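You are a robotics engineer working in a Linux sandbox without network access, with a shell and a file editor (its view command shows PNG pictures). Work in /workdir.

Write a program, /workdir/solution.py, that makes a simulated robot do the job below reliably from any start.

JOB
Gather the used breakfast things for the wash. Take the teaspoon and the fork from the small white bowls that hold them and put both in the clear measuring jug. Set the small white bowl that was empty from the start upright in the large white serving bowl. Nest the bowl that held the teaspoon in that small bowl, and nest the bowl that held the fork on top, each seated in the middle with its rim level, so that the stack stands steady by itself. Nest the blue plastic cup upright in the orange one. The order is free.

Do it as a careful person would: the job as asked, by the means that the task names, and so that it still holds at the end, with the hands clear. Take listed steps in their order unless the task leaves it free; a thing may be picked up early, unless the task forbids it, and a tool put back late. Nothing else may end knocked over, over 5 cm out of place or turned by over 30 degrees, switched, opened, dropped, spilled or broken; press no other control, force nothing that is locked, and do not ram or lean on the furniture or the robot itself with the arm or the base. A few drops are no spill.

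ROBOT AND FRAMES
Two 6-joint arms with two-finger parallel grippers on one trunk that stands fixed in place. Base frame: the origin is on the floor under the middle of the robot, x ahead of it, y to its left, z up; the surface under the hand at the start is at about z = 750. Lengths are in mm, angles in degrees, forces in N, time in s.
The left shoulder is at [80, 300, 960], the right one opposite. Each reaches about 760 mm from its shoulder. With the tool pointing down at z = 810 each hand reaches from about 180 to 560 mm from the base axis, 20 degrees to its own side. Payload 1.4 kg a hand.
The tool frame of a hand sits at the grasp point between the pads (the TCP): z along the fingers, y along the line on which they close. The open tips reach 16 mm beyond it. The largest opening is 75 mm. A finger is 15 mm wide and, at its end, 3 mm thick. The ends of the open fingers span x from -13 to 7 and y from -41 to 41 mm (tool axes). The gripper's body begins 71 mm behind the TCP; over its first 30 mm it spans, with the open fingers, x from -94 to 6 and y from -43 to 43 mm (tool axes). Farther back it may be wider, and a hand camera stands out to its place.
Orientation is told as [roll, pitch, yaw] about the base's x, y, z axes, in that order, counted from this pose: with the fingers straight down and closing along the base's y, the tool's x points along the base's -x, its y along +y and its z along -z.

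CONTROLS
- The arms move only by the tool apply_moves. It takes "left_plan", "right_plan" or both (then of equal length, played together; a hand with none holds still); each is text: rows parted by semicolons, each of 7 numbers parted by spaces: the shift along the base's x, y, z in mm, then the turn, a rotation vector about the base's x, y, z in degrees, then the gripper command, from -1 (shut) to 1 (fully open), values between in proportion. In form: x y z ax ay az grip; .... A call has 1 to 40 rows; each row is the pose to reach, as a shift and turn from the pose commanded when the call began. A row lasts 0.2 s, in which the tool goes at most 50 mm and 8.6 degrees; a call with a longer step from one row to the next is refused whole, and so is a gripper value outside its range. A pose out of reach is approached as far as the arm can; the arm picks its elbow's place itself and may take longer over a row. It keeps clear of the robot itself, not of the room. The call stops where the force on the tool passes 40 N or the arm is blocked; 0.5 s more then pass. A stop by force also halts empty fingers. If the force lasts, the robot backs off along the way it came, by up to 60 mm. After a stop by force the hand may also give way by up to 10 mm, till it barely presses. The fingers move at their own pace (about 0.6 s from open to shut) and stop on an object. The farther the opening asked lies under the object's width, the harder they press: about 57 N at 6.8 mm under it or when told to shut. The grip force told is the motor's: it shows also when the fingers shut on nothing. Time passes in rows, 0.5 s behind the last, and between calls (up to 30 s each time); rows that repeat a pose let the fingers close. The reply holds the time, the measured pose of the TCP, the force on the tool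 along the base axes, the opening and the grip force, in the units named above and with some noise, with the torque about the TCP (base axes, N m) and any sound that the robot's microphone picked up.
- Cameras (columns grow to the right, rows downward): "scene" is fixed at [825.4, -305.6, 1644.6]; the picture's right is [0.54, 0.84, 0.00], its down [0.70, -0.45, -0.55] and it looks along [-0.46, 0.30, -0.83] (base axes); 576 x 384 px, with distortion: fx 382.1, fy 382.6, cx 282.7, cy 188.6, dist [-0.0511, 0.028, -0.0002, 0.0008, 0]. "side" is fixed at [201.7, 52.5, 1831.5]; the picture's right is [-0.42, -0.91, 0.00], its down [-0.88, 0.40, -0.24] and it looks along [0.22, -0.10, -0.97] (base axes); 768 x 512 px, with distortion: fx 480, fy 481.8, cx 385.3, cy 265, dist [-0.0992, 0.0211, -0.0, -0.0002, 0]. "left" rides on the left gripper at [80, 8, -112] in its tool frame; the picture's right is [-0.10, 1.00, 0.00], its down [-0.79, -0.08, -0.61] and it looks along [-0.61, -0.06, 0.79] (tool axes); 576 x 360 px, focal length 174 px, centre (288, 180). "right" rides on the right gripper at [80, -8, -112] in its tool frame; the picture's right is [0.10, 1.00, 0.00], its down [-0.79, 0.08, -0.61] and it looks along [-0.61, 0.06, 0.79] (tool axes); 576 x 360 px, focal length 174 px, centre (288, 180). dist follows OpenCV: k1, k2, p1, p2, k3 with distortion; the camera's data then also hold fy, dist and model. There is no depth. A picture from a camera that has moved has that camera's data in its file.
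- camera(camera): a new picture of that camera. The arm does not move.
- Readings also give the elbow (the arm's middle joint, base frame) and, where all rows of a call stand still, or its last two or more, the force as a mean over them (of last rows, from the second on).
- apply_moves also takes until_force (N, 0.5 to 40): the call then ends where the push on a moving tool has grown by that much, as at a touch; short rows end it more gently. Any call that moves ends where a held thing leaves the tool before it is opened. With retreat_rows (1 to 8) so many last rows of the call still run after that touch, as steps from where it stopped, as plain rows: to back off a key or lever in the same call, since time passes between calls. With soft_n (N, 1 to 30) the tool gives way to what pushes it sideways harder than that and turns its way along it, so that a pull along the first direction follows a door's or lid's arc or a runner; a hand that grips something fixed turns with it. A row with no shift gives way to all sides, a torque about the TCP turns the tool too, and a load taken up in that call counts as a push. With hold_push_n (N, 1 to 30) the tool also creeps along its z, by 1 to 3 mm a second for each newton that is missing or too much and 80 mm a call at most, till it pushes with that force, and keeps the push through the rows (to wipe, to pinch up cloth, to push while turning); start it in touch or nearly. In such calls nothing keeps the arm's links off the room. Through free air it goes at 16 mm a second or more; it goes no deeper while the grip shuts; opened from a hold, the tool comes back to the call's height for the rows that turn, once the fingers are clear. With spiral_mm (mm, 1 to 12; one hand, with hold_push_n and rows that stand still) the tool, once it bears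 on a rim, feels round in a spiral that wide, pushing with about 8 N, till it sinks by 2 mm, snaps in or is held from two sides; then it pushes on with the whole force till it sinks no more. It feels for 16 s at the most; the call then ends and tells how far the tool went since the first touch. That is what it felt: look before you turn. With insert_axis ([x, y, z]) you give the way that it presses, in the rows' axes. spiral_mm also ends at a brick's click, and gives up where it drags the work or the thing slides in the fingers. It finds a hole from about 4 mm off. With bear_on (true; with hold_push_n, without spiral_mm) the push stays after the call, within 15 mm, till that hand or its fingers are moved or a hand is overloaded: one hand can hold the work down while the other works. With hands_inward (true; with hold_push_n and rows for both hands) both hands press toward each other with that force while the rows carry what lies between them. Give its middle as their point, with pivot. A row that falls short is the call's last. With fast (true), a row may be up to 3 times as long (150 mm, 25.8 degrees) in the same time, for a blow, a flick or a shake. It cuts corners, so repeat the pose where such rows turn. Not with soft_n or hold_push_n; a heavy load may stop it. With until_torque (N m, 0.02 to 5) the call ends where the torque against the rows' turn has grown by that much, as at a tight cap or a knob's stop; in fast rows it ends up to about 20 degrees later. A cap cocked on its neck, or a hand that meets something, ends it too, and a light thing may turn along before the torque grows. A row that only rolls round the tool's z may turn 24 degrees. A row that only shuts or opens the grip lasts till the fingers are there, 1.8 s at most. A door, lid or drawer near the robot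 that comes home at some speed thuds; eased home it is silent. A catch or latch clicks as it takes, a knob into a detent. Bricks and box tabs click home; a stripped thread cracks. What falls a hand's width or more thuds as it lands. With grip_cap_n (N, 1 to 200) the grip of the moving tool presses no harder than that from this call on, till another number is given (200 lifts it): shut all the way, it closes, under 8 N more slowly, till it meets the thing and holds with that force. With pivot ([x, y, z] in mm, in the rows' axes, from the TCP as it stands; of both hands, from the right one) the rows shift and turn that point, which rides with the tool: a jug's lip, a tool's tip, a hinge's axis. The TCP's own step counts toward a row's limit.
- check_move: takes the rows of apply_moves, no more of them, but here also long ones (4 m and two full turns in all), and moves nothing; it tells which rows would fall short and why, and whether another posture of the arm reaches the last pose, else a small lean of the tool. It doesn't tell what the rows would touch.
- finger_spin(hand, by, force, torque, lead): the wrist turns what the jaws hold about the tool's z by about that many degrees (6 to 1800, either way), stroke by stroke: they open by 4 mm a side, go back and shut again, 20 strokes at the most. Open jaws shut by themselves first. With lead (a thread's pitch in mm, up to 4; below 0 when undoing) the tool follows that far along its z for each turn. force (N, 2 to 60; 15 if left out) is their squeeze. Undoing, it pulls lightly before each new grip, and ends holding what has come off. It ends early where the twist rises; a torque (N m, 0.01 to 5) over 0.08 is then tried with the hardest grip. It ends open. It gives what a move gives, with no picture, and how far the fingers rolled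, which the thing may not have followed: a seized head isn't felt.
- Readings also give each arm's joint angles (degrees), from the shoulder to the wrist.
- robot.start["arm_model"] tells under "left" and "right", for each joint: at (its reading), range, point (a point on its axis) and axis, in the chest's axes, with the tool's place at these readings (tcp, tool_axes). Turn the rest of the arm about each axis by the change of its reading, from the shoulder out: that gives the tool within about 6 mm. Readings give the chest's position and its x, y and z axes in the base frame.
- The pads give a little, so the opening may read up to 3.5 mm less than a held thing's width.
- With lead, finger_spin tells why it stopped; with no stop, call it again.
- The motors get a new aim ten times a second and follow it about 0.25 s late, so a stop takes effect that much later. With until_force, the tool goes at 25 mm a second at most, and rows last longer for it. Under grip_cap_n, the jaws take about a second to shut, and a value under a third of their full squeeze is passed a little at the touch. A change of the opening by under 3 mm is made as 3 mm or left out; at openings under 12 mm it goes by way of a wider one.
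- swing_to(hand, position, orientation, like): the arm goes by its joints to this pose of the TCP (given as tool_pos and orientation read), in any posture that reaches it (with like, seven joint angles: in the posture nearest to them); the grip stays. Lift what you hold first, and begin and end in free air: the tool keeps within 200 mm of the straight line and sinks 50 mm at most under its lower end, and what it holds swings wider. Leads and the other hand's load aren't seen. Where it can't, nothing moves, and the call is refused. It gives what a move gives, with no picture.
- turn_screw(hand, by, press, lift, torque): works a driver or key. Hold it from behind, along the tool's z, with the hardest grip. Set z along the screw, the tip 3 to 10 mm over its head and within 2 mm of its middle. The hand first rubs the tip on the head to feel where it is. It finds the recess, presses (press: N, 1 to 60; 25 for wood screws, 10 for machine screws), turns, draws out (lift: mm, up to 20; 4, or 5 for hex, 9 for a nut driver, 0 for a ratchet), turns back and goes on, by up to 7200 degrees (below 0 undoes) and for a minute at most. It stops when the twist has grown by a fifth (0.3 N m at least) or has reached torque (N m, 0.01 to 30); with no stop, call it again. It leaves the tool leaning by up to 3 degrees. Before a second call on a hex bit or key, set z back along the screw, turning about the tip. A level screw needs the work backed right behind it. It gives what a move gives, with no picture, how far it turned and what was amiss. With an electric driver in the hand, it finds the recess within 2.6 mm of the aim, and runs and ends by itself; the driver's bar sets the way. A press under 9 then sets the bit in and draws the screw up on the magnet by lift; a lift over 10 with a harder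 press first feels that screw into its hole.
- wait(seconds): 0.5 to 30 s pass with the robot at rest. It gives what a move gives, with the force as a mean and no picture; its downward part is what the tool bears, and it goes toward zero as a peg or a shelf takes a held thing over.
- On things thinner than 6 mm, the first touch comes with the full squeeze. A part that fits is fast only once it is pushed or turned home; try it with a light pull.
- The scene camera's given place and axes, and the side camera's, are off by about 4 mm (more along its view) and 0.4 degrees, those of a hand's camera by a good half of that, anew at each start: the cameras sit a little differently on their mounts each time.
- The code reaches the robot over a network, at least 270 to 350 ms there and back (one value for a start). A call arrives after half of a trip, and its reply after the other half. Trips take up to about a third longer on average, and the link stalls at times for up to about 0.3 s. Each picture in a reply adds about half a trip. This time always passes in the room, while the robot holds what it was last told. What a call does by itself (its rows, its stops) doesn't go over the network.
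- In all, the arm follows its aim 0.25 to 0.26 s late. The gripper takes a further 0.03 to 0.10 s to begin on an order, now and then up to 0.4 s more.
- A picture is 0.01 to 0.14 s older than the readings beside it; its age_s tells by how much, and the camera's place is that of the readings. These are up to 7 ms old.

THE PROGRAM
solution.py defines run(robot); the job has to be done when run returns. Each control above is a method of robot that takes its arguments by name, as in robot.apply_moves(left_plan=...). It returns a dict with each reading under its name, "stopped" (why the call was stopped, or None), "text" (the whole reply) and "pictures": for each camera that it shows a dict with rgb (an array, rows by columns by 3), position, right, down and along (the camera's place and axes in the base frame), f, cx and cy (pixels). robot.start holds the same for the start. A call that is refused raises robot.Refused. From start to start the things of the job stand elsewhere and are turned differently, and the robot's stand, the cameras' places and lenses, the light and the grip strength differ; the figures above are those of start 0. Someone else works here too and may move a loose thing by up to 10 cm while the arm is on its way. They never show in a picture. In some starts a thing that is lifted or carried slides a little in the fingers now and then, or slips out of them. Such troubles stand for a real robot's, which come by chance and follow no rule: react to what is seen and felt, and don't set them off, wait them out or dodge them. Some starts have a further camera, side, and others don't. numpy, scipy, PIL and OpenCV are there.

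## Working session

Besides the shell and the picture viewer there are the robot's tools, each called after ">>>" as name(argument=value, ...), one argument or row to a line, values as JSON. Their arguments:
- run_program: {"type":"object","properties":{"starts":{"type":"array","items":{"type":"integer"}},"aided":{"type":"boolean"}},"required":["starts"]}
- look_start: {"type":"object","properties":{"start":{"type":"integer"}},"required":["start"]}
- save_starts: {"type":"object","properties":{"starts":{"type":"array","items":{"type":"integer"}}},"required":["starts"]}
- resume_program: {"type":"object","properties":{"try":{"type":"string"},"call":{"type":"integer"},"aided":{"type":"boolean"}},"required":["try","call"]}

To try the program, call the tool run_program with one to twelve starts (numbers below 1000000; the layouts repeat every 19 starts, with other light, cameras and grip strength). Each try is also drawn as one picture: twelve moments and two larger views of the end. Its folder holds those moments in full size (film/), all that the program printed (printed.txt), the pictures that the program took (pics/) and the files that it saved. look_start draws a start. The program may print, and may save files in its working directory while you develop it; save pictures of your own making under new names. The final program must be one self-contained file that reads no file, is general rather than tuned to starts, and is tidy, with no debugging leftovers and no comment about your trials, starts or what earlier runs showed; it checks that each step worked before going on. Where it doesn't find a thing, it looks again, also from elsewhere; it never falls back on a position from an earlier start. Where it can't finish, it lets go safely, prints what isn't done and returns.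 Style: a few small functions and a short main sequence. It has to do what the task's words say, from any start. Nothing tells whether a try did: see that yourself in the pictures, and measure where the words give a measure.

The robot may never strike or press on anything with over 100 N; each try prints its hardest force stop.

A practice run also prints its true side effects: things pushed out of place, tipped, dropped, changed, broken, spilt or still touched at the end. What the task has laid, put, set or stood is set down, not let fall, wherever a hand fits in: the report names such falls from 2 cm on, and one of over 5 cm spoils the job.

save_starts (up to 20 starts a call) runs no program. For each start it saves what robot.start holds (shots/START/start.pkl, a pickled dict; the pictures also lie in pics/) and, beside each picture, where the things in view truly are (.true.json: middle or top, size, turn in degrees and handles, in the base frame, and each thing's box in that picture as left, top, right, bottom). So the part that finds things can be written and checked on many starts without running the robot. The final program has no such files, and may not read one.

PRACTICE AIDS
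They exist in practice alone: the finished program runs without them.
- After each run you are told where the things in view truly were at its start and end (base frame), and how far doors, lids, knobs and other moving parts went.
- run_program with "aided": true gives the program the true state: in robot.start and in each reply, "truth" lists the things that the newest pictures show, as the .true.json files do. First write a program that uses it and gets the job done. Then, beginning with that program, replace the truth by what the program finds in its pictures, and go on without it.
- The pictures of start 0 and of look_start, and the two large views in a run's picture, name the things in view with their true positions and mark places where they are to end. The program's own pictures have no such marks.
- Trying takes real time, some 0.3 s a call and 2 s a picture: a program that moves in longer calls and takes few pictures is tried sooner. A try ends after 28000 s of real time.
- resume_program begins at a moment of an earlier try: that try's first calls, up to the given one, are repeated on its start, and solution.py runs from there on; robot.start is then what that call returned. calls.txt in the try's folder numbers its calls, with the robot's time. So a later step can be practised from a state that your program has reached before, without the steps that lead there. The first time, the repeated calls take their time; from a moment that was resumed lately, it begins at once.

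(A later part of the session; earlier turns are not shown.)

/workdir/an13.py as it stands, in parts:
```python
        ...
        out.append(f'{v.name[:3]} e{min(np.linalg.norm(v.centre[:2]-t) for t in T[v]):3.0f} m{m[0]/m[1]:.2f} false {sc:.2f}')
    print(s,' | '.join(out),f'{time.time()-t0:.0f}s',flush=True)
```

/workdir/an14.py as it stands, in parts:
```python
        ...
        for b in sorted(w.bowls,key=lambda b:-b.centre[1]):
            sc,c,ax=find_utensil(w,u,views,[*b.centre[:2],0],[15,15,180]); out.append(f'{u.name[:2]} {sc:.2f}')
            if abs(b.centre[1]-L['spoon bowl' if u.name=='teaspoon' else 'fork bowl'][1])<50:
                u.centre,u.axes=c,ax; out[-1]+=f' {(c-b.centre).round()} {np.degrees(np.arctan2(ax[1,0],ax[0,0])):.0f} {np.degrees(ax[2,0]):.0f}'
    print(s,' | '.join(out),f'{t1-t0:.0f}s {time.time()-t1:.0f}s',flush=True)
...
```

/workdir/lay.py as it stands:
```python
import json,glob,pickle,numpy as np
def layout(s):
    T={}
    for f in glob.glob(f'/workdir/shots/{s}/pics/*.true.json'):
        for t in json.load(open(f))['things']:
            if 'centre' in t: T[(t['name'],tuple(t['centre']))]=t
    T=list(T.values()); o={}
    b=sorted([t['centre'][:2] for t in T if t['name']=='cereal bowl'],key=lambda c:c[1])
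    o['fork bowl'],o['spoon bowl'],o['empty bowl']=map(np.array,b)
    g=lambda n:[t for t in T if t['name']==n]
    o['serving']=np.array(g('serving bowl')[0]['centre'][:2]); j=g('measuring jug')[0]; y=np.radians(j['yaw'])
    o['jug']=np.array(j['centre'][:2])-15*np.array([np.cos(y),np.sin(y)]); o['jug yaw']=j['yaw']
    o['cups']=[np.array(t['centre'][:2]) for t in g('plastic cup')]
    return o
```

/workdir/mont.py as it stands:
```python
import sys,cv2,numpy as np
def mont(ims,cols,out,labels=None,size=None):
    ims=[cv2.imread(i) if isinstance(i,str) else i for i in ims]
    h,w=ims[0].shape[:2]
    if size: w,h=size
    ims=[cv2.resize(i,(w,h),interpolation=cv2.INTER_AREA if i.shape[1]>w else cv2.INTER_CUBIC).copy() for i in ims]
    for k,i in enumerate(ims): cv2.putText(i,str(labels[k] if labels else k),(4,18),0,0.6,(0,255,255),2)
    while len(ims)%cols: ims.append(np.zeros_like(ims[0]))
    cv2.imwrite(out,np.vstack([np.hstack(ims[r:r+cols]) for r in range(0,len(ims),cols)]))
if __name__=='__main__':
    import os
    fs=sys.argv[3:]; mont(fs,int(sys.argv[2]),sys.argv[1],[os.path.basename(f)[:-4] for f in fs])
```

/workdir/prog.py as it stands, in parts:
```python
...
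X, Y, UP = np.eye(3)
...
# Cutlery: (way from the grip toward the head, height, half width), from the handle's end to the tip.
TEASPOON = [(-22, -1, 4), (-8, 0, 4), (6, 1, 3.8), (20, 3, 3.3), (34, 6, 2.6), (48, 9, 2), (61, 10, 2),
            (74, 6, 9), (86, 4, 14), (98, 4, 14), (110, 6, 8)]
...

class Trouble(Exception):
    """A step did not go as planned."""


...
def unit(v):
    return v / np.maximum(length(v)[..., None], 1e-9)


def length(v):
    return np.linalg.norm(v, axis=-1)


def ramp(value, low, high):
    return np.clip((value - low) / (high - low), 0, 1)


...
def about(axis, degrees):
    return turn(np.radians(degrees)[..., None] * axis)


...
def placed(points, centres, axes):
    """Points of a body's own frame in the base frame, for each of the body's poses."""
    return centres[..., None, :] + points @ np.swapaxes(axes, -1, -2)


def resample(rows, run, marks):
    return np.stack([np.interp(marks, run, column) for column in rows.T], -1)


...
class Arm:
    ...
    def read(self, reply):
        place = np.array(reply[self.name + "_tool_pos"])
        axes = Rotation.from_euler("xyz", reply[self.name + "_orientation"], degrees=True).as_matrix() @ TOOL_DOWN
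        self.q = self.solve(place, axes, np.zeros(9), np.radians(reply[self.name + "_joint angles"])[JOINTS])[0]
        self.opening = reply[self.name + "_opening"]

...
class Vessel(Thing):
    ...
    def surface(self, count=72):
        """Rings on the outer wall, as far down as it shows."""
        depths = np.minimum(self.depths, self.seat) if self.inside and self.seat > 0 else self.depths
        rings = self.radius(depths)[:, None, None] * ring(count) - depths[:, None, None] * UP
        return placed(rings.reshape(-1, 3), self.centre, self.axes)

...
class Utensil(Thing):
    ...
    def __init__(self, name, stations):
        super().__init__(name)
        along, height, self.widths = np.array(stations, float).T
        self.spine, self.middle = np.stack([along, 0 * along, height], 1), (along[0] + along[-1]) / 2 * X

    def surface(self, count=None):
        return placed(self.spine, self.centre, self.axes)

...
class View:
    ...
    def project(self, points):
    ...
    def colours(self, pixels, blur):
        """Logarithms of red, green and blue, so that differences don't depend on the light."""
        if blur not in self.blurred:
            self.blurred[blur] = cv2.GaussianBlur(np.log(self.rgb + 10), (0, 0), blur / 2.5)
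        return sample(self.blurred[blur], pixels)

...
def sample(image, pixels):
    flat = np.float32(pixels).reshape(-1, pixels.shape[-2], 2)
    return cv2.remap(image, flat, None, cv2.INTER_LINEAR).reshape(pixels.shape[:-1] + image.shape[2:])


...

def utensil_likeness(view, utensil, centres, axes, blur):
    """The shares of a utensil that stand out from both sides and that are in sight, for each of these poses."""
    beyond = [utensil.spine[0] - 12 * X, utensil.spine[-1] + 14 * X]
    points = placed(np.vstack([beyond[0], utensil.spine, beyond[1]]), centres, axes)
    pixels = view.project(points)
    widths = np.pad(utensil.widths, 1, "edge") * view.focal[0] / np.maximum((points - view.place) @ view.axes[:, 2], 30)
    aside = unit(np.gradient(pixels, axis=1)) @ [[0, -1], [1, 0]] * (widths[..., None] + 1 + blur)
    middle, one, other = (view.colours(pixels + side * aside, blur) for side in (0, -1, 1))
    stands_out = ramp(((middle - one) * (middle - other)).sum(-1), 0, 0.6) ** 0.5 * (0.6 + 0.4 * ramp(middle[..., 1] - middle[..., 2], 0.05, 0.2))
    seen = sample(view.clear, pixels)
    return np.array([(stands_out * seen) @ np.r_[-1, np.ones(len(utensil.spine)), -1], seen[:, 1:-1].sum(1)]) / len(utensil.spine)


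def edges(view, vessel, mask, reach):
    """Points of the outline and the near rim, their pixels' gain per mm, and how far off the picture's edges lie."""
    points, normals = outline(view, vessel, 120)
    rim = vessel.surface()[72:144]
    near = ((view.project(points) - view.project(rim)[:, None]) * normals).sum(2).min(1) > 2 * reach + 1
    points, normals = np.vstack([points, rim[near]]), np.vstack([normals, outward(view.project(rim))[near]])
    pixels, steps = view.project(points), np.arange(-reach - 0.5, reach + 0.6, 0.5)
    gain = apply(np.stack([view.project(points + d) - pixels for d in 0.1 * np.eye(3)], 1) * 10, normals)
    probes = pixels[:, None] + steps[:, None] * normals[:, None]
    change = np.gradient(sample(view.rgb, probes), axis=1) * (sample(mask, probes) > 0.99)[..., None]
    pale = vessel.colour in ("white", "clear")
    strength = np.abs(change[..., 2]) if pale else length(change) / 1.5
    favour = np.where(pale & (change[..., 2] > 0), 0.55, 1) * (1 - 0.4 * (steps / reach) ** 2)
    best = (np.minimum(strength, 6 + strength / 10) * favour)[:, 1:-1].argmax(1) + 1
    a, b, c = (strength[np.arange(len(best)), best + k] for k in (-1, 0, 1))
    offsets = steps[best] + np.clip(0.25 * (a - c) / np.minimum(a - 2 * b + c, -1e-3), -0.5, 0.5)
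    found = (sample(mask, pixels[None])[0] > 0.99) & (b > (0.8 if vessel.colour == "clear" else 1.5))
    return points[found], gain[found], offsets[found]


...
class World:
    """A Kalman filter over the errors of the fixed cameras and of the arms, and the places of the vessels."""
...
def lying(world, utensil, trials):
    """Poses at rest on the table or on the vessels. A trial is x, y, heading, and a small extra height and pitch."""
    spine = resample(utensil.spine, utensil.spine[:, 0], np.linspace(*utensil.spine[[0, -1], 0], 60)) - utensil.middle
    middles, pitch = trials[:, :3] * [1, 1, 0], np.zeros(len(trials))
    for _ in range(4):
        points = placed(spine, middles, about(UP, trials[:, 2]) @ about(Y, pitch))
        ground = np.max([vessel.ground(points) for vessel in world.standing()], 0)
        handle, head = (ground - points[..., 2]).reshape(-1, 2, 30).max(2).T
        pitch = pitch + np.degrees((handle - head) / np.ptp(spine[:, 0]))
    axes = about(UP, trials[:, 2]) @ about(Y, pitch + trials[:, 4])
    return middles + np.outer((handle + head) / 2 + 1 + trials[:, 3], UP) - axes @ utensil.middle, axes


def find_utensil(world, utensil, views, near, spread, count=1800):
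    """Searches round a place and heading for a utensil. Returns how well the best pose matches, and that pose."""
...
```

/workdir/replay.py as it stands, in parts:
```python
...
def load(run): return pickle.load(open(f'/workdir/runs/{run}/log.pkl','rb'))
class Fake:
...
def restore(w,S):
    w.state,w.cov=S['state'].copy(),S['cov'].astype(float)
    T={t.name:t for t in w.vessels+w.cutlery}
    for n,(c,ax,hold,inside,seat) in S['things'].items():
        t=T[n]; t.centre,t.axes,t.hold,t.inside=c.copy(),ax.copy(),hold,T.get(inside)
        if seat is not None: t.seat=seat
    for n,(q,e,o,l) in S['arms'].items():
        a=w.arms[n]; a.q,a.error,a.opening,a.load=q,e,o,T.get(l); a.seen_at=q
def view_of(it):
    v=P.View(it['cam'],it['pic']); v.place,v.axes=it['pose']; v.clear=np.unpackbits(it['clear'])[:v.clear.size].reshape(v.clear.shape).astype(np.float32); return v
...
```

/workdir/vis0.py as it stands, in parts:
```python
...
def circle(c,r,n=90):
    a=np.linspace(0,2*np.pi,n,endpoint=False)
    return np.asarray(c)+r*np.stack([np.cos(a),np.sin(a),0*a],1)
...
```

>>> run_program(
  starts=[0,1,2,4,9,13,15,21],
  aided=true,
)

```text
start 0: the program ran to its end; ended at 39 s after 22 calls; force stops 0; side effects: none; picture: runs/016_start0/film.png
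truly, at the start (base frame, mm): teaspoon middle [330.0, 29.0, 814.0], turned -90.0 degrees; measuring jug middle [510.0, -45.0, 822.0], turned -90.0 degrees; fork middle [350.0, -180.0, 828.0], turned -90.0 degrees; cereal bowl middle [330.0, 240.0, 784.0], turned -90.0 degrees; serving bowl middle [550.0, 250.0, 800.0], turned -90.0 degrees; cereal bowl middle [330.0, 30.0, 784.0], turned -90.0 degrees; cereal bowl top [330.0, 240.0, 758.0], turned -90.0 degrees; cereal bowl middle [350.0, -180.0, 784.0], turned -90.0 degrees; bowl top [330.0, 30.0, 758.0], turned -90.0 degrees; plastic cup middle [485.0, -213.0, 800.0], turned -89.0 degrees; plastic beaker top [586.0, -235.0, 754.0], turned 167.0 degrees; plastic cup middle [586.0, -235.0, 800.0], turned 167.0 degrees; tumbler middle [560.0, -475.0, 796.0], turned -90.0 degrees; tumbler middle [572.0, -568.0, 796.0], turned -90.0 degrees; microfibre cloth middle [665.0, 64.0, 768.0], its own corners [[556.0, 96.0, 755.0], [665.0, 60.0, 753.0], [713.0, 23.0, 753.0], [667.0, 60.0, 791.0]], 31% lying open; hanging loop middle [704.0, -4.0, 753.0]
truly, at the end (base frame, mm): teaspoon middle [330.0, 29.0, 814.0], turned -90.0 degrees; measuring jug middle [510.0, -45.0, 822.0], turned -90.0 degrees; fork middle [350.0, -180.0, 828.0], turned -90.0 degrees; cereal bowl middle [330.0, 240.0, 784.0], turned -90.0 degrees; serving bowl middle [550.0, 250.0, 800.0], turned -90.0 degrees; cereal bowl middle [330.0, 30.0, 784.0], turned -90.0 degrees; cereal bowl top [330.0, 240.0, 758.0], turned -90.0 degrees; cereal bowl middle [350.0, -180.0, 784.0], turned -90.0 degrees; bowl top [330.0, 30.0, 758.0], turned -90.0 degrees; plastic cup middle [485.0, -213.0, 800.0], turned -89.0 degrees; plastic beaker top [586.0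, -235.0, 754.0], turned 167.0 degrees; plastic cup middle [586.0, -235.0, 800.0], turned 167.0 degrees; tumbler middle [560.0, -475.0, 796.0], turned -90.0 degrees; hanging loop middle [704.0, -4.0, 753.0]; microfibre cloth middle [665.0, 64.0, 768.0], its own corners [[556.0, 96.0, 755.0], [665.0, 60.0, 753.0], [713.0, 23.0, 753.0], [667.0, 60.0, 791.0]], 31% lying open

start 1: the program ran to its end; ended at 39 s after 22 calls; force stops 0; side effects: none; picture: runs/016_start1/film.png
truly, at the start (base frame, mm): teaspoon middle [480.0, 29.0, 814.0], turned -90.0 degrees; measuring jug middle [681.0, -96.0, 822.0], turned -8.0 degrees; fork middle [500.0, -180.0, 828.0], turned -90.0 degrees; cereal bowl middle [480.0, 240.0, 784.0], turned -90.0 degrees; serving bowl middle [700.0, 250.0, 800.0], turned -90.0 degrees; cereal bowl middle [480.0, 30.0, 784.0], turned -90.0 degrees; cereal bowl top [480.0, 240.0, 758.0], turned -90.0 degrees; cereal bowl middle [500.0, -180.0, 784.0], turned -90.0 degrees; bowl top [480.0, 30.0, 758.0], turned -90.0 degrees; plastic cup middle [737.0, -335.0, 800.0], turned 75.0 degrees; plastic beaker top [709.0, -233.0, 754.0], turned 94.0 degrees; plastic cup middle [709.0, -233.0, 800.0], turned 94.0 degrees; tumbler middle [710.0, -475.0, 796.0], turned -90.0 degrees; tumbler middle [722.0, -568.0, 796.0], turned -90.0 degrees
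truly, at the end (base frame, mm): teaspoon middle [480.0, 29.0, 814.0], turned -90.0 degrees; measuring jug middle [681.0, -96.0, 822.0], turned -8.0 degrees; fork middle [500.0, -180.0, 828.0], turned -90.0 degrees; cereal bowl middle [480.0, 240.0, 784.0], turned -90.0 degrees; serving bowl middle [700.0, 250.0, 800.0], turned -90.0 degrees; cereal bowl middle [480.0, 30.0, 784.0], turned -90.0 degrees; cereal bowl top [480.0, 240.0, 758.0], turned -90.0 degrees; cereal bowl middle [500.0, -180.0, 784.0], turned -90.0 degrees; bowl top [480.0, 30.0, 758.0], turned -90.0 degrees; plastic cup middle [737.0, -335.0, 800.0], turned 75.0 degrees; plastic beaker top [709.0, -233.0, 754.0], turned 94.0 degrees; plastic cup middle [709.0, -233.0, 800.0], turned 94.0 degrees; tumbler middle [710.0, -475.0, 796.0], turned -90.0 degrees; microfibre cloth middle [815.0, 64.0, 768.0], its own corners [[706.0, 96.0, 755.0], [815.0, 60.0, 753.0], [863.0, 23.0, 753.0], [817.0, 60.0, 791.0]], 31% lying open; hanging loop middle [854.0, -4.0, 753.0]

start 2: the program ran to its end; ended at 40 s after 22 calls; force stops 0; side effects: none; picture: runs/016_start2/film.png
truly, at the start (base frame, mm): teaspoon middle [380.0, 29.0, 814.0], turned -90.0 degrees; measuring jug middle [578.0, -59.0, 822.0], turned 95.0 degrees; fork middle [400.0, -180.0, 828.0], turned -90.0 degrees; cereal bowl middle [380.0, 240.0, 784.0], turned -90.0 degrees; serving bowl middle [600.0, 250.0, 800.0], turned -90.0 degrees; cereal bowl middle [380.0, 30.0, 784.0], turned -90.0 degrees; cereal bowl top [380.0, 240.0, 758.0], turned -90.0 degrees; cereal bowl middle [400.0, -180.0, 784.0], turned -90.0 degrees; bowl top [380.0, 30.0, 758.0], turned -90.0 degrees; plastic cup middle [591.0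, -304.0, 800.0], turned 90.0 degrees; plastic beaker top [645.0, -205.0, 754.0], turned -168.0 degrees; plastic cup middle [645.0, -205.0, 800.0], turned -168.0 degrees; tumbler middle [610.0, -475.0, 796.0], turned -90.0 degrees; tumbler middle [622.0, -568.0, 796.0], turned -90.0 degrees; microfibre cloth middle [715.0, 64.0, 768.0], its own corners [[606.0, 96.0, 755.0], [715.0, 60.0, 753.0], [763.0, 23.0, 753.0], [717.0, 60.0, 791.0]], 31% lying open
truly, at the end (base frame, mm): teaspoon middle [380.0, 29.0, 814.0], turned -90.0 degrees; measuring jug middle [578.0, -59.0, 822.0], turned 95.0 degrees; fork middle [400.0, -180.0, 828.0], turned -90.0 degrees; cereal bowl middle [380.0, 240.0, 784.0], turned -90.0 degrees; serving bowl middle [600.0, 250.0, 800.0], turned -90.0 degrees; cereal bowl middle [380.0, 30.0, 784.0], turned -90.0 degrees; cereal bowl top [380.0, 240.0, 758.0], turned -90.0 degrees; cereal bowl middle [400.0, -180.0, 784.0], turned -90.0 degrees; bowl top [380.0, 30.0, 758.0], turned -90.0 degrees; plastic cup middle [591.0, -304.0, 800.0], turned 90.0 degrees; plastic beaker top [645.0, -205.0, 754.0], turned -168.0 degrees; plastic cup middle [645.0, -205.0, 800.0], turned -168.0 degrees; tumbler middle [610.0, -475.0, 796.0], turned -90.0 degrees; hanging loop middle [754.0, -4.0, 753.0]; microfibre cloth middle [715.0, 64.0, 768.0], its own corners [[606.0, 96.0, 755.0], [715.0, 60.0, 753.0], [763.0, 23.0, 753.0], [717.0, 60.0, 791.0]], 31% lying open

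start 4: the program ran to its end; ended at 40 s after 22 calls; force stops 0; side effects: none; picture: runs/016_start4/film.png
truly, at the start (base frame, mm): teaspoon middle [380.0, 29.0, 814.0], turned -90.0 degrees; measuring jug middle [560.0, -45.0, 822.0], turned -90.0 degrees; fork middle [400.0, -180.0, 828.0], turned -90.0 degrees; cereal bowl middle [380.0, 240.0, 784.0], turned -90.0 degrees; serving bowl middle [600.0, 250.0, 800.0], turned -90.0 degrees; cereal bowl middle [380.0, 30.0, 784.0], turned -90.0 degrees; cereal bowl top [380.0, 240.0, 758.0], turned -90.0 degrees; cereal bowl middle [400.0, -180.0, 784.0], turned -90.0 degrees; bowl top [380.0, 30.0, 758.0], turned -90.0 degrees; plastic cup middle [567.0, -257.0, 800.0], turned 34.0 degrees; plastic beaker top [670.0, -180.0, 754.0], turned -90.0 degrees; tumbler middle [610.0, -475.0, 796.0], turned -90.0 degrees; plastic cup middle [670.0, -180.0, 800.0], turned -90.0 degrees; tumbler middle [622.0, -568.0, 796.0], turned -90.0 degrees; microfibre cloth middle [715.0, 64.0, 768.0], its own corners [[606.0, 96.0, 755.0], [715.0, 60.0, 753.0], [763.0, 23.0, 753.0], [717.0, 60.0, 791.0]], 31% lying open
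truly, at the end (base frame, mm): teaspoon middle [380.0, 29.0, 814.0], turned -90.0 degrees; measuring jug middle [560.0, -45.0, 822.0], turned -90.0 degrees; fork middle [400.0, -180.0, 828.0], turned -90.0 degrees; cereal bowl middle [380.0, 240.0, 784.0], turned -90.0 degrees; serving bowl middle [600.0, 250.0, 800.0], turned -90.0 degrees; cereal bowl middle [380.0, 30.0, 784.0], turned -90.0 degrees; cereal bowl top [380.0, 240.0, 758.0], turned -90.0 degrees; cereal bowl middle [400.0, -180.0, 784.0], turned -90.0 degrees; bowl top [380.0, 30.0, 758.0], turned -90.0 degrees; plastic cup middle [567.0, -257.0, 800.0], turned 34.0 degrees; plastic beaker top [670.0, -180.0, 754.0], turned -90.0 degrees; plastic cup middle [670.0, -180.0, 800.0], turned -90.0 degrees; tumbler middle [610.0, -475.0, 796.0], turned -90.0 degrees; hanging loop middle [754.0, -4.0, 753.0]; microfibre cloth middle [715.0, 64.0, 768.0], its own corners [[606.0, 96.0, 755.0], [715.0, 60.0, 753.0], [763.0, 23.0, 753.0], [717.0, 60.0, 791.0]], 31% lying open

start 9: the program ran to its end; ended at 41 s after 22 calls; force stops 0; side effects: none; picture: runs/016_start9/film.png
truly, at the start (base frame, mm): teaspoon middle [430.0, 79.0, 814.0], turned -90.0 degrees; measuring jug middle [591.0, 50.0, 822.0], turned 89.0 degrees; fork middle [450.0, -130.0, 828.0], turned -90.0 degrees; cereal bowl middle [430.0, 290.0, 784.0], turned -90.0 degrees; serving bowl middle [650.0, 300.0, 800.0], turned -90.0 degrees; cereal bowl middle [430.0, 80.0, 784.0], turned -90.0 degrees; cereal bowl top [430.0, 290.0, 758.0], turned -90.0 degrees; cereal bowl middle [450.0, -130.0, 784.0], turned -90.0 degrees; bowl top [430.0, 80.0, 758.0], turned -90.0 degrees; plastic cup middle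 [570.0, -291.0, 800.0], turned 28.0 degrees; plastic beaker top [711.0, -192.0, 754.0], turned -87.0 degrees; tumbler middle [660.0, -425.0, 796.0], turned -90.0 degrees; plastic cup middle [711.0, -192.0, 800.0], turned -87.0 degrees; tumbler middle [672.0, -518.0, 796.0], turned -90.0 degrees; microfibre cloth middle [765.0, 114.0, 768.0], its own corners [[656.0, 146.0, 755.0], [765.0, 110.0, 753.0], [813.0, 73.0, 753.0], [767.0, 110.0, 791.0]], 31% lying open
truly, at the end (base frame, mm): teaspoon middle [430.0, 79.0, 814.0], turned -90.0 degrees; measuring jug middle [591.0, 50.0, 822.0], turned 89.0 degrees; fork middle [450.0, -130.0, 828.0], turned -90.0 degrees; cereal bowl middle [430.0, 290.0, 784.0], turned -90.0 degrees; serving bowl middle [650.0, 300.0, 800.0], turned -90.0 degrees; cereal bowl middle [430.0, 80.0, 784.0], turned -90.0 degrees; cereal bowl top [430.0, 290.0, 758.0], turned -90.0 degrees; cereal bowl middle [450.0, -130.0, 784.0], turned -90.0 degrees; bowl top [430.0, 80.0, 758.0], turned -90.0 degrees; plastic cup middle [570.0, -291.0, 800.0], turned 28.0 degrees; plastic beaker top [711.0, -192.0, 754.0], turned -87.0 degrees; plastic cup middle [711.0, -192.0, 800.0], turned -87.0 degrees; tumbler middle [660.0, -425.0, 796.0], turned -90.0 degrees; hanging loop middle [804.0, 46.0, 753.0]; microfibre cloth middle [765.0, 114.0, 768.0], its own corners [[656.0, 146.0, 755.0], [765.0, 110.0, 753.0], [813.0, 73.0, 753.0], [767.0, 110.0, 791.0]], 31% lying open

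start 13: the program ran to its end; ended at 40 s after 22 calls; force stops 0; side effects: none; picture: runs/016_start13/film.png
truly, at the start (base frame, mm): teaspoon middle [330.0, -71.0, 814.0], turned -90.0 degrees; measuring jug middle [494.0, -94.0, 822.0], turned 80.0 degrees; fork middle [350.0, -280.0, 828.0], turned -90.0 degrees; cereal bowl middle [330.0, 140.0, 784.0], turned -90.0 degrees; serving bowl middle [550.0, 150.0, 800.0], turned -90.0 degrees; cereal bowl middle [330.0, -70.0, 784.0], turned -90.0 degrees; cereal bowl top [330.0, 140.0, 758.0], turned -90.0 degrees; cereal bowl middle [350.0, -280.0, 784.0], turned -90.0 degrees; bowl top [330.0, -70.0, 758.0], turned -90.0 degrees; plastic cup middle [581.0, -390.0, 800.0], turned -116.0 degrees; plastic beaker top [498.0, -270.0, 754.0], turned 40.0 degrees; plastic cup middle [498.0, -270.0, 800.0], turned 40.0 degrees; tumbler middle [560.0, -575.0, 796.0], turned -90.0 degrees; hanging loop middle [704.0, -104.0, 753.0]; microfibre cloth middle [665.0, -36.0, 768.0], its own corners [[556.0, -4.0, 755.0], [665.0, -40.0, 753.0], [713.0, -77.0, 753.0], [667.0, -40.0, 791.0]], 31% lying open; tumbler middle [572.0, -668.0, 796.0], turned -90.0 degrees
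truly, at the end (base frame, mm): teaspoon middle [330.0, -71.0, 814.0], turned -90.0 degrees; measuring jug middle [494.0, -94.0, 822.0], turned 80.0 degrees; fork middle [350.0, -280.0, 828.0], turned -90.0 degrees; cereal bowl middle [330.0, 140.0, 784.0], turned -90.0 degrees; serving bowl middle [550.0, 150.0, 800.0], turned -90.0 degrees; cereal bowl middle [330.0, -70.0, 784.0], turned -90.0 degrees; cereal bowl top [330.0, 140.0, 758.0], turned -90.0 degrees; cereal bowl middle [350.0, -280.0, 784.0], turned -90.0 degrees; bowl top [330.0, -70.0, 758.0], turned -90.0 degrees; plastic cup middle [581.0, -390.0, 800.0], turned -116.0 degrees; plastic beaker top [498.0, -270.0, 754.0], turned 40.0 degrees; plastic cup middle [498.0, -270.0, 800.0], turned 40.0 degrees; tumbler middle [560.0, -575.0, 796.0], turned -90.0 degrees; hanging loop middle [704.0, -104.0, 753.0]; microfibre cloth middle [665.0, -36.0, 768.0], its own corners [[556.0, -4.0, 755.0], [665.0, -40.0, 753.0], [713.0, -77.0, 753.0], [667.0, -40.0, 791.0]], 31% lying open; tumbler middle [572.0, -668.0, 796.0], turned -90.0 degrees

start 15: the program ran to its end; ended at 40 s after 22 calls; force stops 0; side effects: none; picture: runs/016_start15/film.png
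truly, at the start (base frame, mm): teaspoon middle [430.0, 79.0, 814.0], turned -90.0 degrees; measuring jug middle [581.0, 54.0, 822.0], turned 91.0 degrees; fork middle [450.0, -130.0, 828.0], turned -90.0 degrees; cereal bowl middle [430.0, 290.0, 784.0], turned -90.0 degrees; serving bowl middle [650.0, 300.0, 800.0], turned -90.0 degrees; cereal bowl middle [430.0, 80.0, 784.0], turned -90.0 degrees; cereal bowl top [430.0, 290.0, 758.0], turned -90.0 degrees; cereal bowl middle [450.0, -130.0, 784.0], turned -90.0 degrees; bowl top [430.0, 80.0, 758.0], turned -90.0 degrees; plastic cup middle [655.0, -310.0, 800.0], turned 22.0 degrees; plastic beaker top [656.0, -207.0, 754.0], turned 94.0 degrees; plastic cup middle [656.0, -207.0, 800.0], turned 94.0 degrees; tumbler middle [660.0, -425.0, 796.0], turned -90.0 degrees; tumbler middle [672.0, -518.0, 796.0], turned -90.0 degrees; microfibre cloth middle [765.0, 114.0, 768.0], its own corners [[656.0, 146.0, 755.0], [765.0, 110.0, 753.0], [813.0, 73.0, 753.0], [767.0, 110.0, 791.0]], 31% lying open
truly, at the end (base frame, mm): teaspoon middle [430.0, 79.0, 814.0], turned -90.0 degrees; measuring jug middle [581.0, 54.0, 822.0], turned 91.0 degrees; fork middle [450.0, -130.0, 828.0], turned -90.0 degrees; cereal bowl middle [430.0, 290.0, 784.0], turned -90.0 degrees; serving bowl middle [650.0, 300.0, 800.0], turned -90.0 degrees; cereal bowl middle [430.0, 80.0, 784.0], turned -90.0 degrees; cereal bowl top [430.0, 290.0, 758.0], turned -90.0 degrees; cereal bowl middle [450.0, -130.0, 784.0], turned -90.0 degrees; bowl top [430.0, 80.0, 758.0], turned -90.0 degrees; plastic cup middle [655.0, -310.0, 800.0], turned 22.0 degrees; plastic beaker top [656.0, -207.0, 754.0], turned 94.0 degrees; plastic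 cup middle [656.0, -207.0, 800.0], turned 94.0 degrees; tumbler middle [660.0, -425.0, 796.0], turned -90.0 degrees; hanging loop middle [804.0, 46.0, 753.0]; microfibre cloth middle [765.0, 114.0, 768.0], its own corners [[656.0, 146.0, 755.0], [765.0, 110.0, 753.0], [813.0, 73.0, 753.0], [767.0, 110.0, 791.0]], 31% lying open

start 21: the program ran to its end; ended at 40 s after 22 calls; force stops 0; side effects: none; picture: runs/016_start21/film.png
truly, at the start (base frame, mm): teaspoon middle [380.0, 29.0, 814.0], turned -90.0 degrees; measuring jug middle [578.0, -59.0, 822.0], turned 95.0 degrees; fork middle [400.0, -180.0, 828.0], turned -90.0 degrees; cereal bowl middle [380.0, 240.0, 784.0], turned -90.0 degrees; serving bowl middle [600.0, 250.0, 800.0], turned -90.0 degrees; cereal bowl middle [380.0, 30.0, 784.0], turned -90.0 degrees; cereal bowl top [380.0, 240.0, 758.0], turned -90.0 degrees; cereal bowl middle [400.0, -180.0, 784.0], turned -90.0 degrees; bowl top [380.0, 30.0, 758.0], turned -90.0 degrees; plastic cup middle [591.0, -304.0, 800.0], turned 90.0 degrees; plastic beaker top [645.0, -205.0, 754.0], turned -168.0 degrees; plastic cup middle [645.0, -205.0, 800.0], turned -168.0 degrees; tumbler middle [610.0, -475.0, 796.0], turned -90.0 degrees; tumbler middle [622.0, -568.0, 796.0], turned -90.0 degrees; microfibre cloth middle [715.0, 64.0, 768.0], its own corners [[606.0, 96.0, 755.0], [715.0, 60.0, 753.0], [763.0, 23.0, 753.0], [717.0, 60.0, 791.0]], 31% lying open
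truly, at the end (base frame, mm): teaspoon middle [380.0, 29.0, 814.0], turned -90.0 degrees; measuring jug middle [578.0, -59.0, 822.0], turned 95.0 degrees; fork middle [400.0, -180.0, 828.0], turned -90.0 degrees; cereal bowl middle [380.0, 240.0, 784.0], turned -90.0 degrees; serving bowl middle [600.0, 250.0, 800.0], turned -90.0 degrees; cereal bowl middle [380.0, 30.0, 784.0], turned -90.0 degrees; cereal bowl top [380.0, 240.0, 758.0], turned -90.0 degrees; cereal bowl middle [400.0, -180.0, 784.0], turned -90.0 degrees; bowl top [380.0, 30.0, 758.0], turned -90.0 degrees; plastic cup middle [591.0, -304.0, 800.0], turned 90.0 degrees; plastic beaker top [645.0, -205.0, 754.0], turned -168.0 degrees; plastic cup middle [645.0, -205.0, 800.0], turned -168.0 degrees; tumbler middle [610.0, -475.0, 796.0], turned -90.0 degrees; hanging loop middle [754.0, -4.0, 753.0]; microfibre cloth middle [715.0, 64.0, 768.0], its own corners [[606.0, 96.0, 755.0], [715.0, 60.0, 753.0], [763.0, 23.0, 753.0], [717.0, 60.0, 791.0]], 31% lying open
```

```bash
cd /workdir && cut -c1-200 runs/016_start9/dbg.txt | grep -v " T " | head -40; cat > an16.py <<'EOF'
import numpy as np,cv2,sys
from replay import *
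from lay import layout
ims=[];lab=[]
for s in (0,1,2,4,9,13,15,21):
    L=load(f'016_start{s}'); w=P.World(Fake(L))
    for k,it in enumerate(L['items'][-4:]):
        restore(w,it['after']); v=view_of(it); b=sorted(w.bowls,key=lambda b:-b.centre[1])[1+k//2]
        y,x=np.meshgrid(np.arange(-108,108,.5),np.arange(-54,54,.5))
        pts=b.centre+np.stack([x,y,0*x+(-3 if k<2 else 5)],-1)
        im=cv2.remap(np.ascontiguousarray(it['pic']['rgb'][...,::-1]),np.float32(v.project(pts)),None,cv2.INTER_CUBIC)
        ims.append(im); lab.append(f'{s}{it["cam"][0]}')
mont(ims,4,'viz/c.png',lab)
EOF
python3 an16.py
```

```text
0 travel [0. 0. 0.] 62.4 0.00
1 travel [0. 0. 0.] 61.8 0.00
4    look sc  ser 0.82/1.00 sma2 0.69/1.00 sma0 0.81/1.00 sma1 0.73/1.00
5    look le  [ 268.9  354.2 1061. ] d [-10.7   3.3  -0.4] o 74.9 sma2 0.27/1.00 sma0 0.90/1.00 ser 0.66/0.90 sma1 0.73/1.00
6    look ri  [ 276.1 -342.7 1059.2] d [-1.3  7.  -3.1] o 74.9 sma1 0.94/1.00 sma0 0.96/1.00 sma2 0.89/0.86 ser 0.81/0.47
6 serving bowl 0.5541569 [638. 300. 849.]
6 small bowl 0 0.68709296 [418.  84. 817.]
6 small bowl 1 0.62441504 [ 438. -124.  817.]
6 small bowl 2 0.65415436 [418. 292. 817.]
6 blue cup 0.4671087 [ 562. -284.  850.]
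6 orange cup 0.40425342 [ 698. -184.  850.]
6 jug 0.33891457 [570.  36. 895.]
7    look sc  ser 0.82/1.00 sma2 0.61/0.91 jug 0.48/0.88 sma0 0.81/1.00 ora 0.87/1.00 sma1 0.73/1.00 blu 0.71/1.00
8    look le  [ 268.3  353.5 1059.9] d [-0.7  0.1 -1. ] o 74.9 sma2 0.95/1.00 sma0 0.90/1.00 ser 0.68/0.90 jug 0.40/0.55 sma1 0.76/1.00 blu 0.80/0.74
9    look ri  [ 271.9 -340.7 1059.2] d [-3.   1.   0.2] o 74.9 blu 0.83/1.00 sma1 0.93/1.00 sma0 0.92/1.00 ora 0.53/0.85 jug 0.63/0.58 sma2 0.92/0.92 ser 0.77/0.49
9 travel [0. 0. 0.] 78.2 0.00
11    look le  [443.1 287.1 926.3] d [-5.3  0.2  0.3] o 74.9 sma2 1.00/0.88 sma0 0.90/1.00 ser 0.71/0.47 jug 0.73/0.68 sma1 0.45/0.52 ora 0.31/1.00 blu 0.61/0.40
11 travel [0. 0. 0.] 64.5 0.00
13    look le  [450.8 306.3 932.7] d [ 1.2 -2.4 -0.1] o 74.9 sma2 1.00/0.77 sma0 1.00/0.32 ser 0.97/0.82 jug 0.49/0.57
13 travel [ 0.  0. 40.] 50.3 0.00
15    look le  [446.9  64.9 931.2] d [ 1.8  2.2 -2.2] o 74.9 sma0 1.00/0.80 jug 0.34/0.68 sma1 0.74/0.73 ser 0.60/0.60 blu 0.49/0.11 ora 0.76/0.76
15 travel [-50.   0.   0.] 37.5 0.00
17    look le  [447.8  85.  932.8] d [-1.  -1.7  0.6] o 74.9 sma0 1.00/0.82 jug 0.59/0.67 sma2 0.98/0.65 sma1 0.84/1.00 ser 0.76/0.60 blu 0.79/0.99 ora 0.71/0.45
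17 travel [0. 0. 0.] 48.8 0.00
18 travel [0. 0. 0.] 73.9 0.00
20    look ri  [ 466.4 -116.4  919.8] d [-1.7 -2.6 -5. ] o 74.9 sma1 0.99/0.88 blu 0.68/1.00 jug 0.64/0.44 sma0 0.96/1.00 ora 0.55/0.45 sma2 0.79/0.98 ser 0.79/0.43
20 travel [0. 0. 0.] 46.8 0.00
22    look ri  [ 470.1 -130.4  933.2] d [-1.3  2.2  0.1] o 74.9 sma1 0.98/0.82 jug 0.60/0.74 sma0 1.00/0.60 blu 0.64/0.82 ora 0.72/1.00 sma2 0.09/0.10 ser 0.61/0.70
22 cpu 8.6
```

View /workdir/viz/c.png

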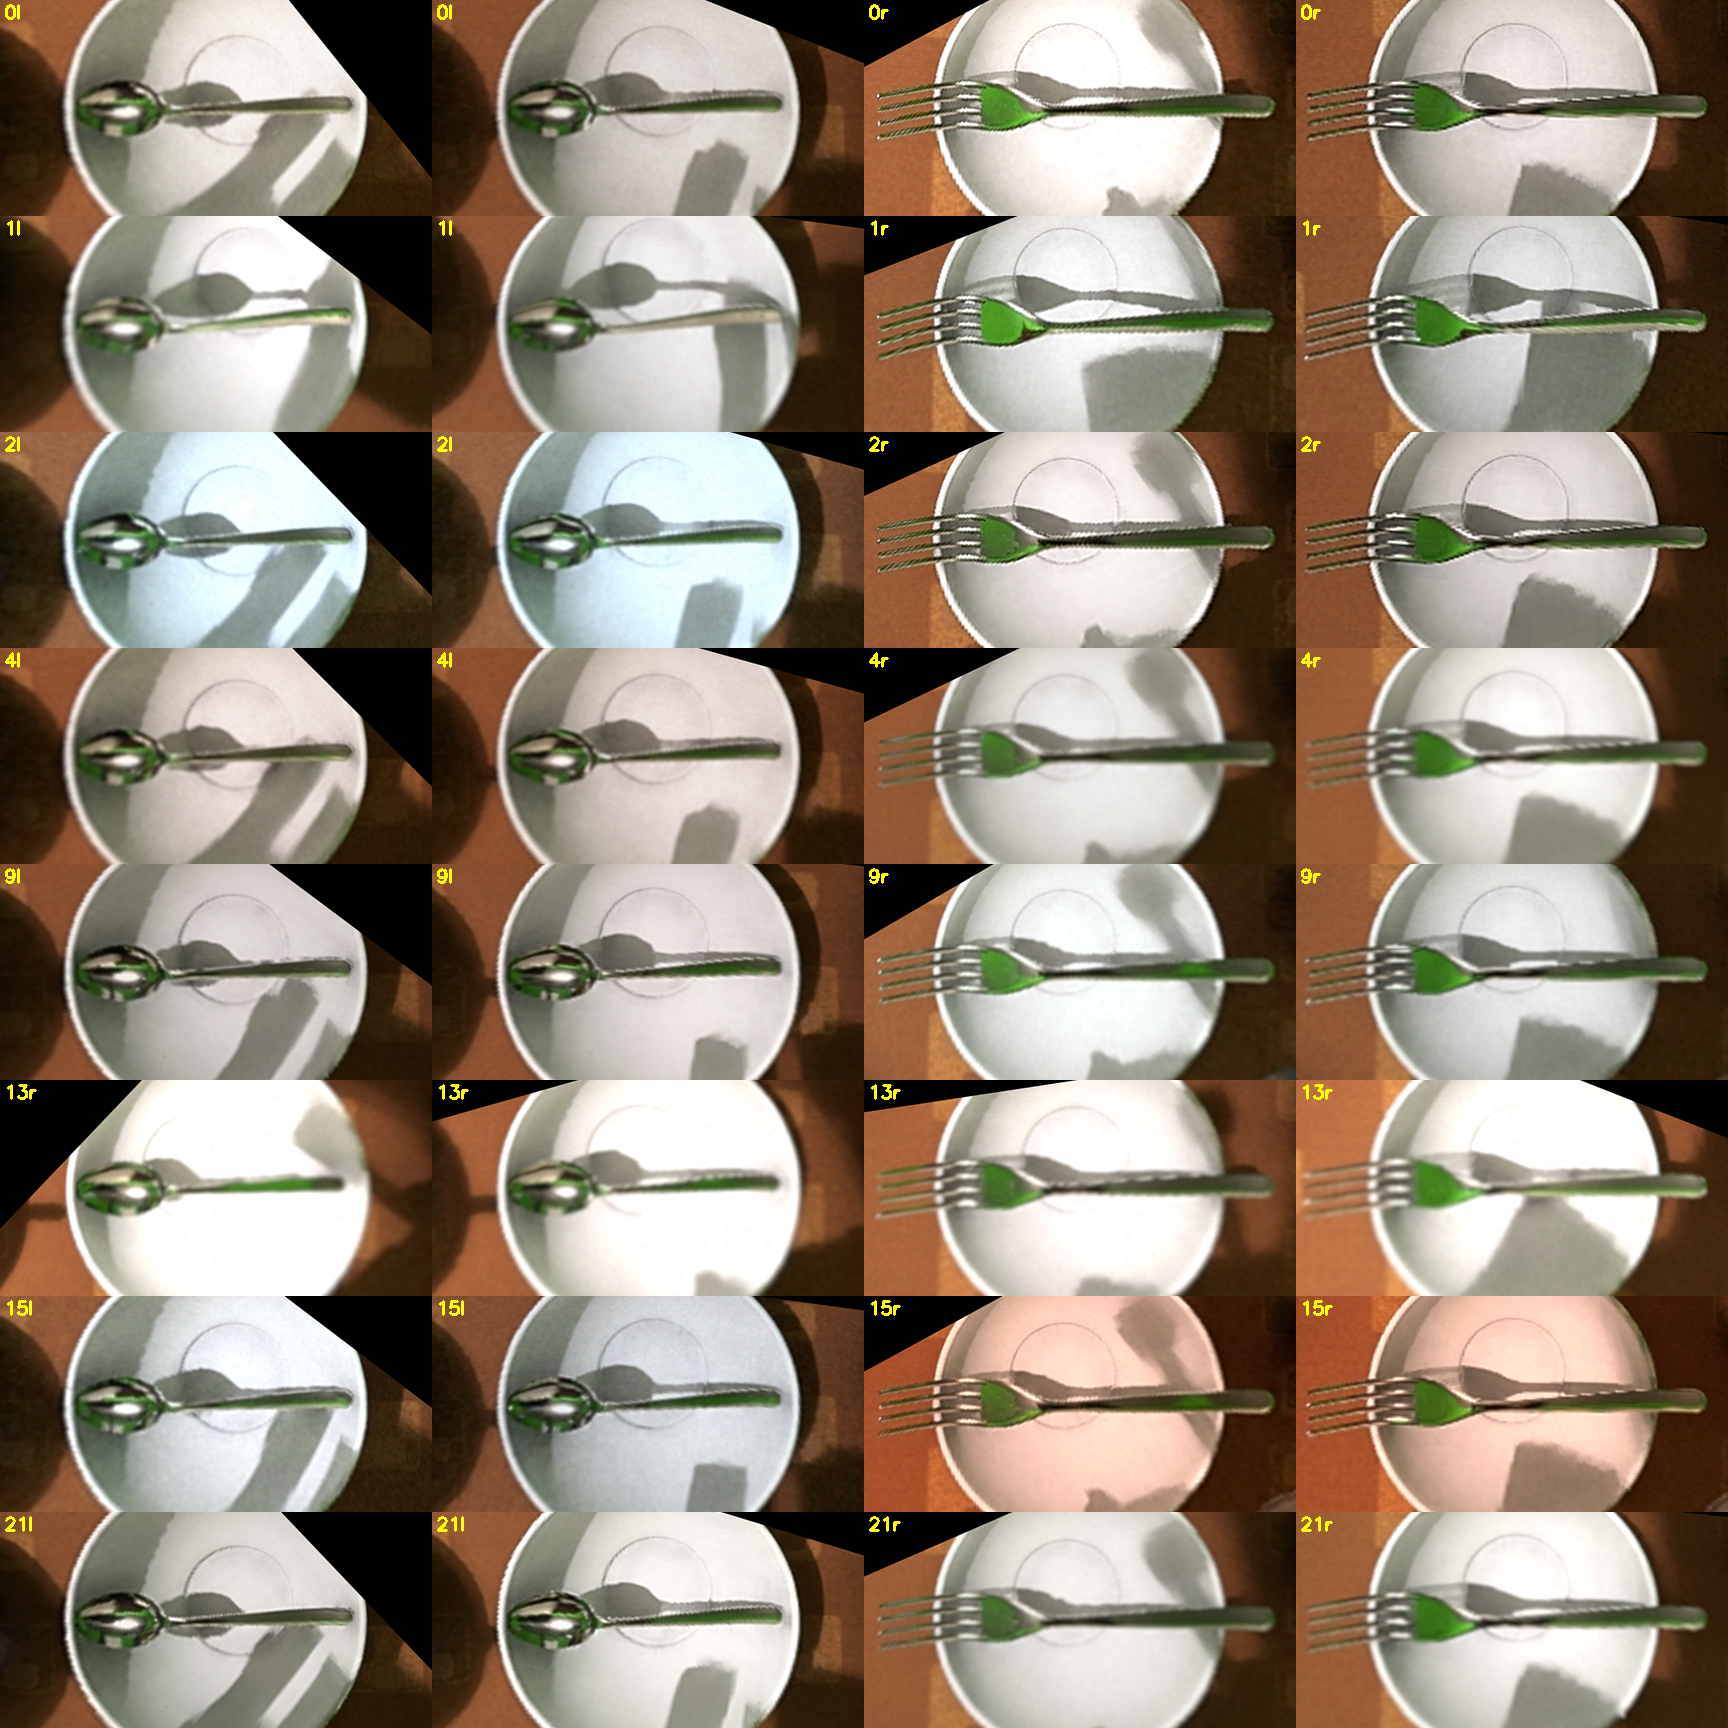

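```bash
cd /workdir && python3 - <<'EOF'
s=open('prog.py').read()
a=s.index('def utensil_likeness('); b=s.index('def edges(')
s=s[:a]+'''def utensil_likeness(view, utensil, centres, axes, blur):
    """The shares of a utensil that stand out from both sides and that are in sight, for each of these poses."""
    beyond = [utensil.spine[0] - 14 * X, utensil.spine[0] - 7 * X, utensil.spine[-1] + 10 * X, utensil.spine[-1] + 17 * X]
    points = placed(np.vstack([beyond[:2], utensil.spine, beyond[2:]]), centres, axes)
    pixels = view.project(points)
    along = np.gradient(pixels, axis=1)
    across = unit(along) @ [[0, -1], [1, 0]]
    widths = np.pad(utensil.widths, 2, "edge")[:, None] * axes[:, None, :, 1]
    half = np.abs(((view.project(points + widths) - pixels) * across).sum(-1, keepdims=True))
    steps = [view.colours(pixels + side * (half + 1 + blur) * across, blur) - view.colours(pixels + side * 0.6 * half * across, blur) for side in (-1, 1)]
    stands_out = np.sqrt(np.prod(ramp(length(np.array(steps)), 0.1, 0.9), 0)) * ((steps[0] * steps[1]).sum(-1) > 0)
    seen = sample(view.clear, pixels) * ramp(length(along), 0, 5)
    signs = np.pad(np.ones(len(utensil.spine)), 2, constant_values=-1)
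    return np.array([(stands_out * seen) @ signs, seen @ (signs > 0)]) / len(utensil.spine)


'''+s[b:]
s=s.replace('''        along, height, self.widths = np.array(stations, float).T
''','''        stations = np.array(stations, float)
        along, height, self.widths = resample(stations, stations[:, 0], np.arange(stations[0, 0], stations[-1, 0] + 1, 7)).T
''')
a=s.index('TEASPOON = '); b=s.index('class Trouble')
s=s[:a]+'''TEASPOON = [(-22, -1, 4), (0, 0, 4), (34, 6, 2.6), (55, 10, 2), (66, 9, 2.5), (76, 6, 10), (90, 4, 14), (101, 5, 13), (111, 6, 7)]
FORK = [(-50, -3, 5.5), (0, 0, 5), (35, 0, 3.2), (56, -3, 3), (70, -5, 7), (84, -7, 11), (112, 0, 12), (139, 14, 11)]


'''+s[b:]
s=s.replace('''np.linspace(*utensil.spine[[0, -1], 0], 60)) - utensil.middle''','''np.linspace(*utensil.spine[[0, -1], 0], 60)) - utensil.middle''')
open('prog.py','w').write(s)
EOF
cat > an17.py <<'EOF'
import numpy as np,cv2,sys,time
from replay import *
from prog import *
np.set_printoptions(precision=2,suppress=True,linewidth=200)
for s in map(int,sys.argv[1:]):
    L=load(f'016_start{s}'); w=P.World(Fake(L)); I=L['items']; out=[]; t0=time.time()
    far=[view_of(it) for it in I[4:7]]
    for k in range(3):
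        it=I[-6+2*k]; restore(w,it['after']); b=sorted(w.bowls,key=lambda b:-b.centre[1])[k]
        for u in w.cutlery:
            sc,c,ax=find_utensil(w,u,[view_of(it)]+far[:1],[*b.centre[:2],0],[15,15,180]); out.append(f'{u.name[:2]} {sc:.2f}')
            if k==1+w.cutlery.index(u): out[-1]+=f' {(c-b.centre).round()} {np.degrees(np.arctan2(ax[1,0],ax[0,0])):.0f} {np.degrees(ax[2,0]):.0f}'
    print(s,' | '.join(out),f'{time.time()-t0:.0f}s',flush=True)
EOF
(OMP_NUM_THREADS=1 python3 an17.py 0 1 2 4 > a.txt 2>&1 &  OMP_NUM_THREADS=1 python3 an17.py 9 13 15 21 > b.txt 2>&1; wait); cat a.txt b.txt
```

```text
0 te 0.08 | fo 0.08 | te 0.48 [-3. 66. -4.] -83 -30 | fo 0.40 | te 0.44 | fo 0.47 [ 0. 43.  5.] -89 -0 8s
1 te 0.05 | fo 0.10 | te 0.28 [ 22.  -7. -47.] 118 24 | fo 0.24 | te 0.48 | fo 0.40 [-1. 40.  7.] -88 -2 9s
2 te 0.07 | fo 0.09 | te 0.50 [-3. 66. -5.] -83 -30 | fo 0.47 | te 0.47 | fo 0.45 [-0. 47.  4.] -89 -1 9s
4 te 0.06 | fo 0.08 | te 0.43 [-2. 56. -9.] -86 -24 | fo 0.42 | te 0.43 | fo 0.41 [ 0. 47.  4.] -88 -1 9s
9 te 0.07 | fo 0.10 | te 0.47 [-3. 64. -5.] -83 -31 | fo 0.36 | te 0.52 | fo 0.45 [ 0. 40.  6.] -88 -3 8s
13 te 0.06 | fo 0.07 | te 0.41 [-1. 59. -6.] -85 -30 | fo 0.30 | te 0.45 | fo 0.38 [ 1. 70.  0.] -89 -10 9s
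15 te 0.08 | fo 0.08 | te 0.46 [  1.  45. -19.] -86 -5 | fo 0.35 | te 0.49 | fo 0.45 [-0. 40.  7.] -88 -1 9s
21 te 0.09 | fo 0.09 | te 0.49 [-2. 67. -6.] -84 -30 | fo 0.39 | te 0.49 | fo 0.43 [ 1. 64.  1.] -91 -2 9s
```

```bash
cd /workdir && cat > an18.py <<'EOF'
import numpy as np,cv2,sys,time
from replay import *
from prog import *
np.set_printoptions(precision=2,suppress=True,linewidth=200)
ims=[]
for s in (0,1,9,13):
    L=load(f'016_start{s}'); w=P.World(Fake(L)); I=L['items']; out=[]; t0=time.time()
    far=[view_of(it) for it in I[4:7]]
    for k in (1,2):
        it=I[-6+2*k]; restore(w,it['after']); b=sorted(w.bowls,key=lambda b:-b.centre[1])[k]; u=w.cutlery[k-1]
        u.centre=b.centre+([0,44,-8] if k==1 else [0,45,6]); u.axes=about(UP,-90)
        for v,i in ((view_of(it),it),(view_of(I[-5+2*k]),I[-5+2*k]),(far[0],I[4])):
            print(s,u.name,v.name,[utensil_likeness(v,u,u.centre[None],u.axes[None],bl)[:,0] for bl in (1,2,3)])
            p=v.project(b.centre); r=110*v.focal[0]/((b.centre-v.place)@v.axes[:,2]); K=216/r
            M=np.array([[1/K,0,p[0]-r],[0,1/K,p[1]-r]])
            im=cv2.warpAffine(np.ascontiguousarray(i['pic']['rgb'][...,::-1]),M,(432,432),flags=cv2.INTER_CUBIC|cv2.WARP_INVERSE_MAP)
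            for sd in (-1,1):
                for q in (v.project(u.surface()+sd*u.widths[:,None]*u.axes[:,1])-p+r)*K: cv2.circle(im,tuple(np.int32(q.round())),1,(255,0,255),-1)
            if s in (1,9): ims.append(im)
        print(lying(w,u,np.array([[*b.centre[:2],-90,0,0]]))[0]-b.centre)
mont(ims,4,'viz/c.png')
EOF
python3 an18.py
```

```text
0 teaspoon left [array([0.38, 1.  ]), array([0.41, 1.  ]), array([0.45, 1.  ])]
0 teaspoon left [array([0.66, 1.  ]), array([0.68, 1.  ]), array([0.67, 1.  ])]
0 teaspoon scene [array([0.37, 0.5 ]), array([0.36, 0.5 ]), array([0.33, 0.5 ])]
[[  0.    44.45 -21.84]]
0 fork right [array([0.51, 0.99]), array([0.54, 0.99]), array([0.56, 0.99])]
0 fork right [array([0.56, 1.  ]), array([0.54, 1.  ]), array([0.56, 1.  ])]
0 fork scene [array([0.27, 0.58]), array([0.26, 0.58]), array([0.24, 0.58])]
[[ 0.   44.48  1.67]]
1 teaspoon left [array([0.23, 1.  ]), array([0.2, 1. ]), array([0.18, 1.  ])]
1 teaspoon left [array([0.26, 1.  ]), array([0.27, 1.  ]), array([0.25, 1.  ])]
1 teaspoon scene [array([0.28, 0.58]), array([0.25, 0.58]), array([0.23, 0.58])]
[[  0.    44.45 -21.84]]
1 fork right [array([0.55, 1.  ]), array([0.52, 1.  ]), array([0.5, 1. ])]
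1 fork right [array([0.26, 1.  ]), array([0.26, 1.  ]), array([0.27, 1.  ])]
1 fork scene [array([0.1 , 0.51]), array([0.11, 0.51]), array([0.11, 0.51])]
[[ 0.   44.48  1.67]]
9 teaspoon left [array([0.6, 1. ]), array([0.62, 1.  ]), array([0.63, 1.  ])]
9 teaspoon left [array([0.68, 1.  ]), array([0.69, 1.  ]), array([0.68, 1.  ])]
9 teaspoon scene [array([0.04, 0.41]), array([0.02, 0.41]), array([0.  , 0.41])]
[[  0.    44.45 -21.84]]
9 fork right [array([0.51, 0.99]), array([0.52, 0.99]), array([0.53, 0.99])]
9 fork right [array([0.5, 1. ]), array([0.5, 1. ]), array([0.49, 1.  ])]
9 fork scene [array([0.15, 0.34]), array([0.15, 0.34]), array([0.12, 0.34])]
[[ 0.   44.48  1.67]]
13 teaspoon right [array([0.68, 1.  ]), array([0.72, 1.  ]), array([0.75, 1.  ])]
13 teaspoon right [array([0.53, 1.  ]), array([0.58, 1.  ]), array([0.6, 1. ])]
13 teaspoon scene [array([0.13, 0.57]), array([0.11, 0.57]), array([0.09, 0.57])]
[[  0.    44.45 -21.84]]
13 fork right [array([0.48, 1.  ]), array([0.5, 1. ]), array([0.53, 1.  ])]
13 fork right [array([0.4, 1. ]), array([0.42, 1.  ]), array([0.45, 1.  ])]
13 fork scene [array([0.07, 0.48]), array([0.08, 0.48]), array([0.08, 0.48])]
[[ 0.   44.48  1.67]]
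```

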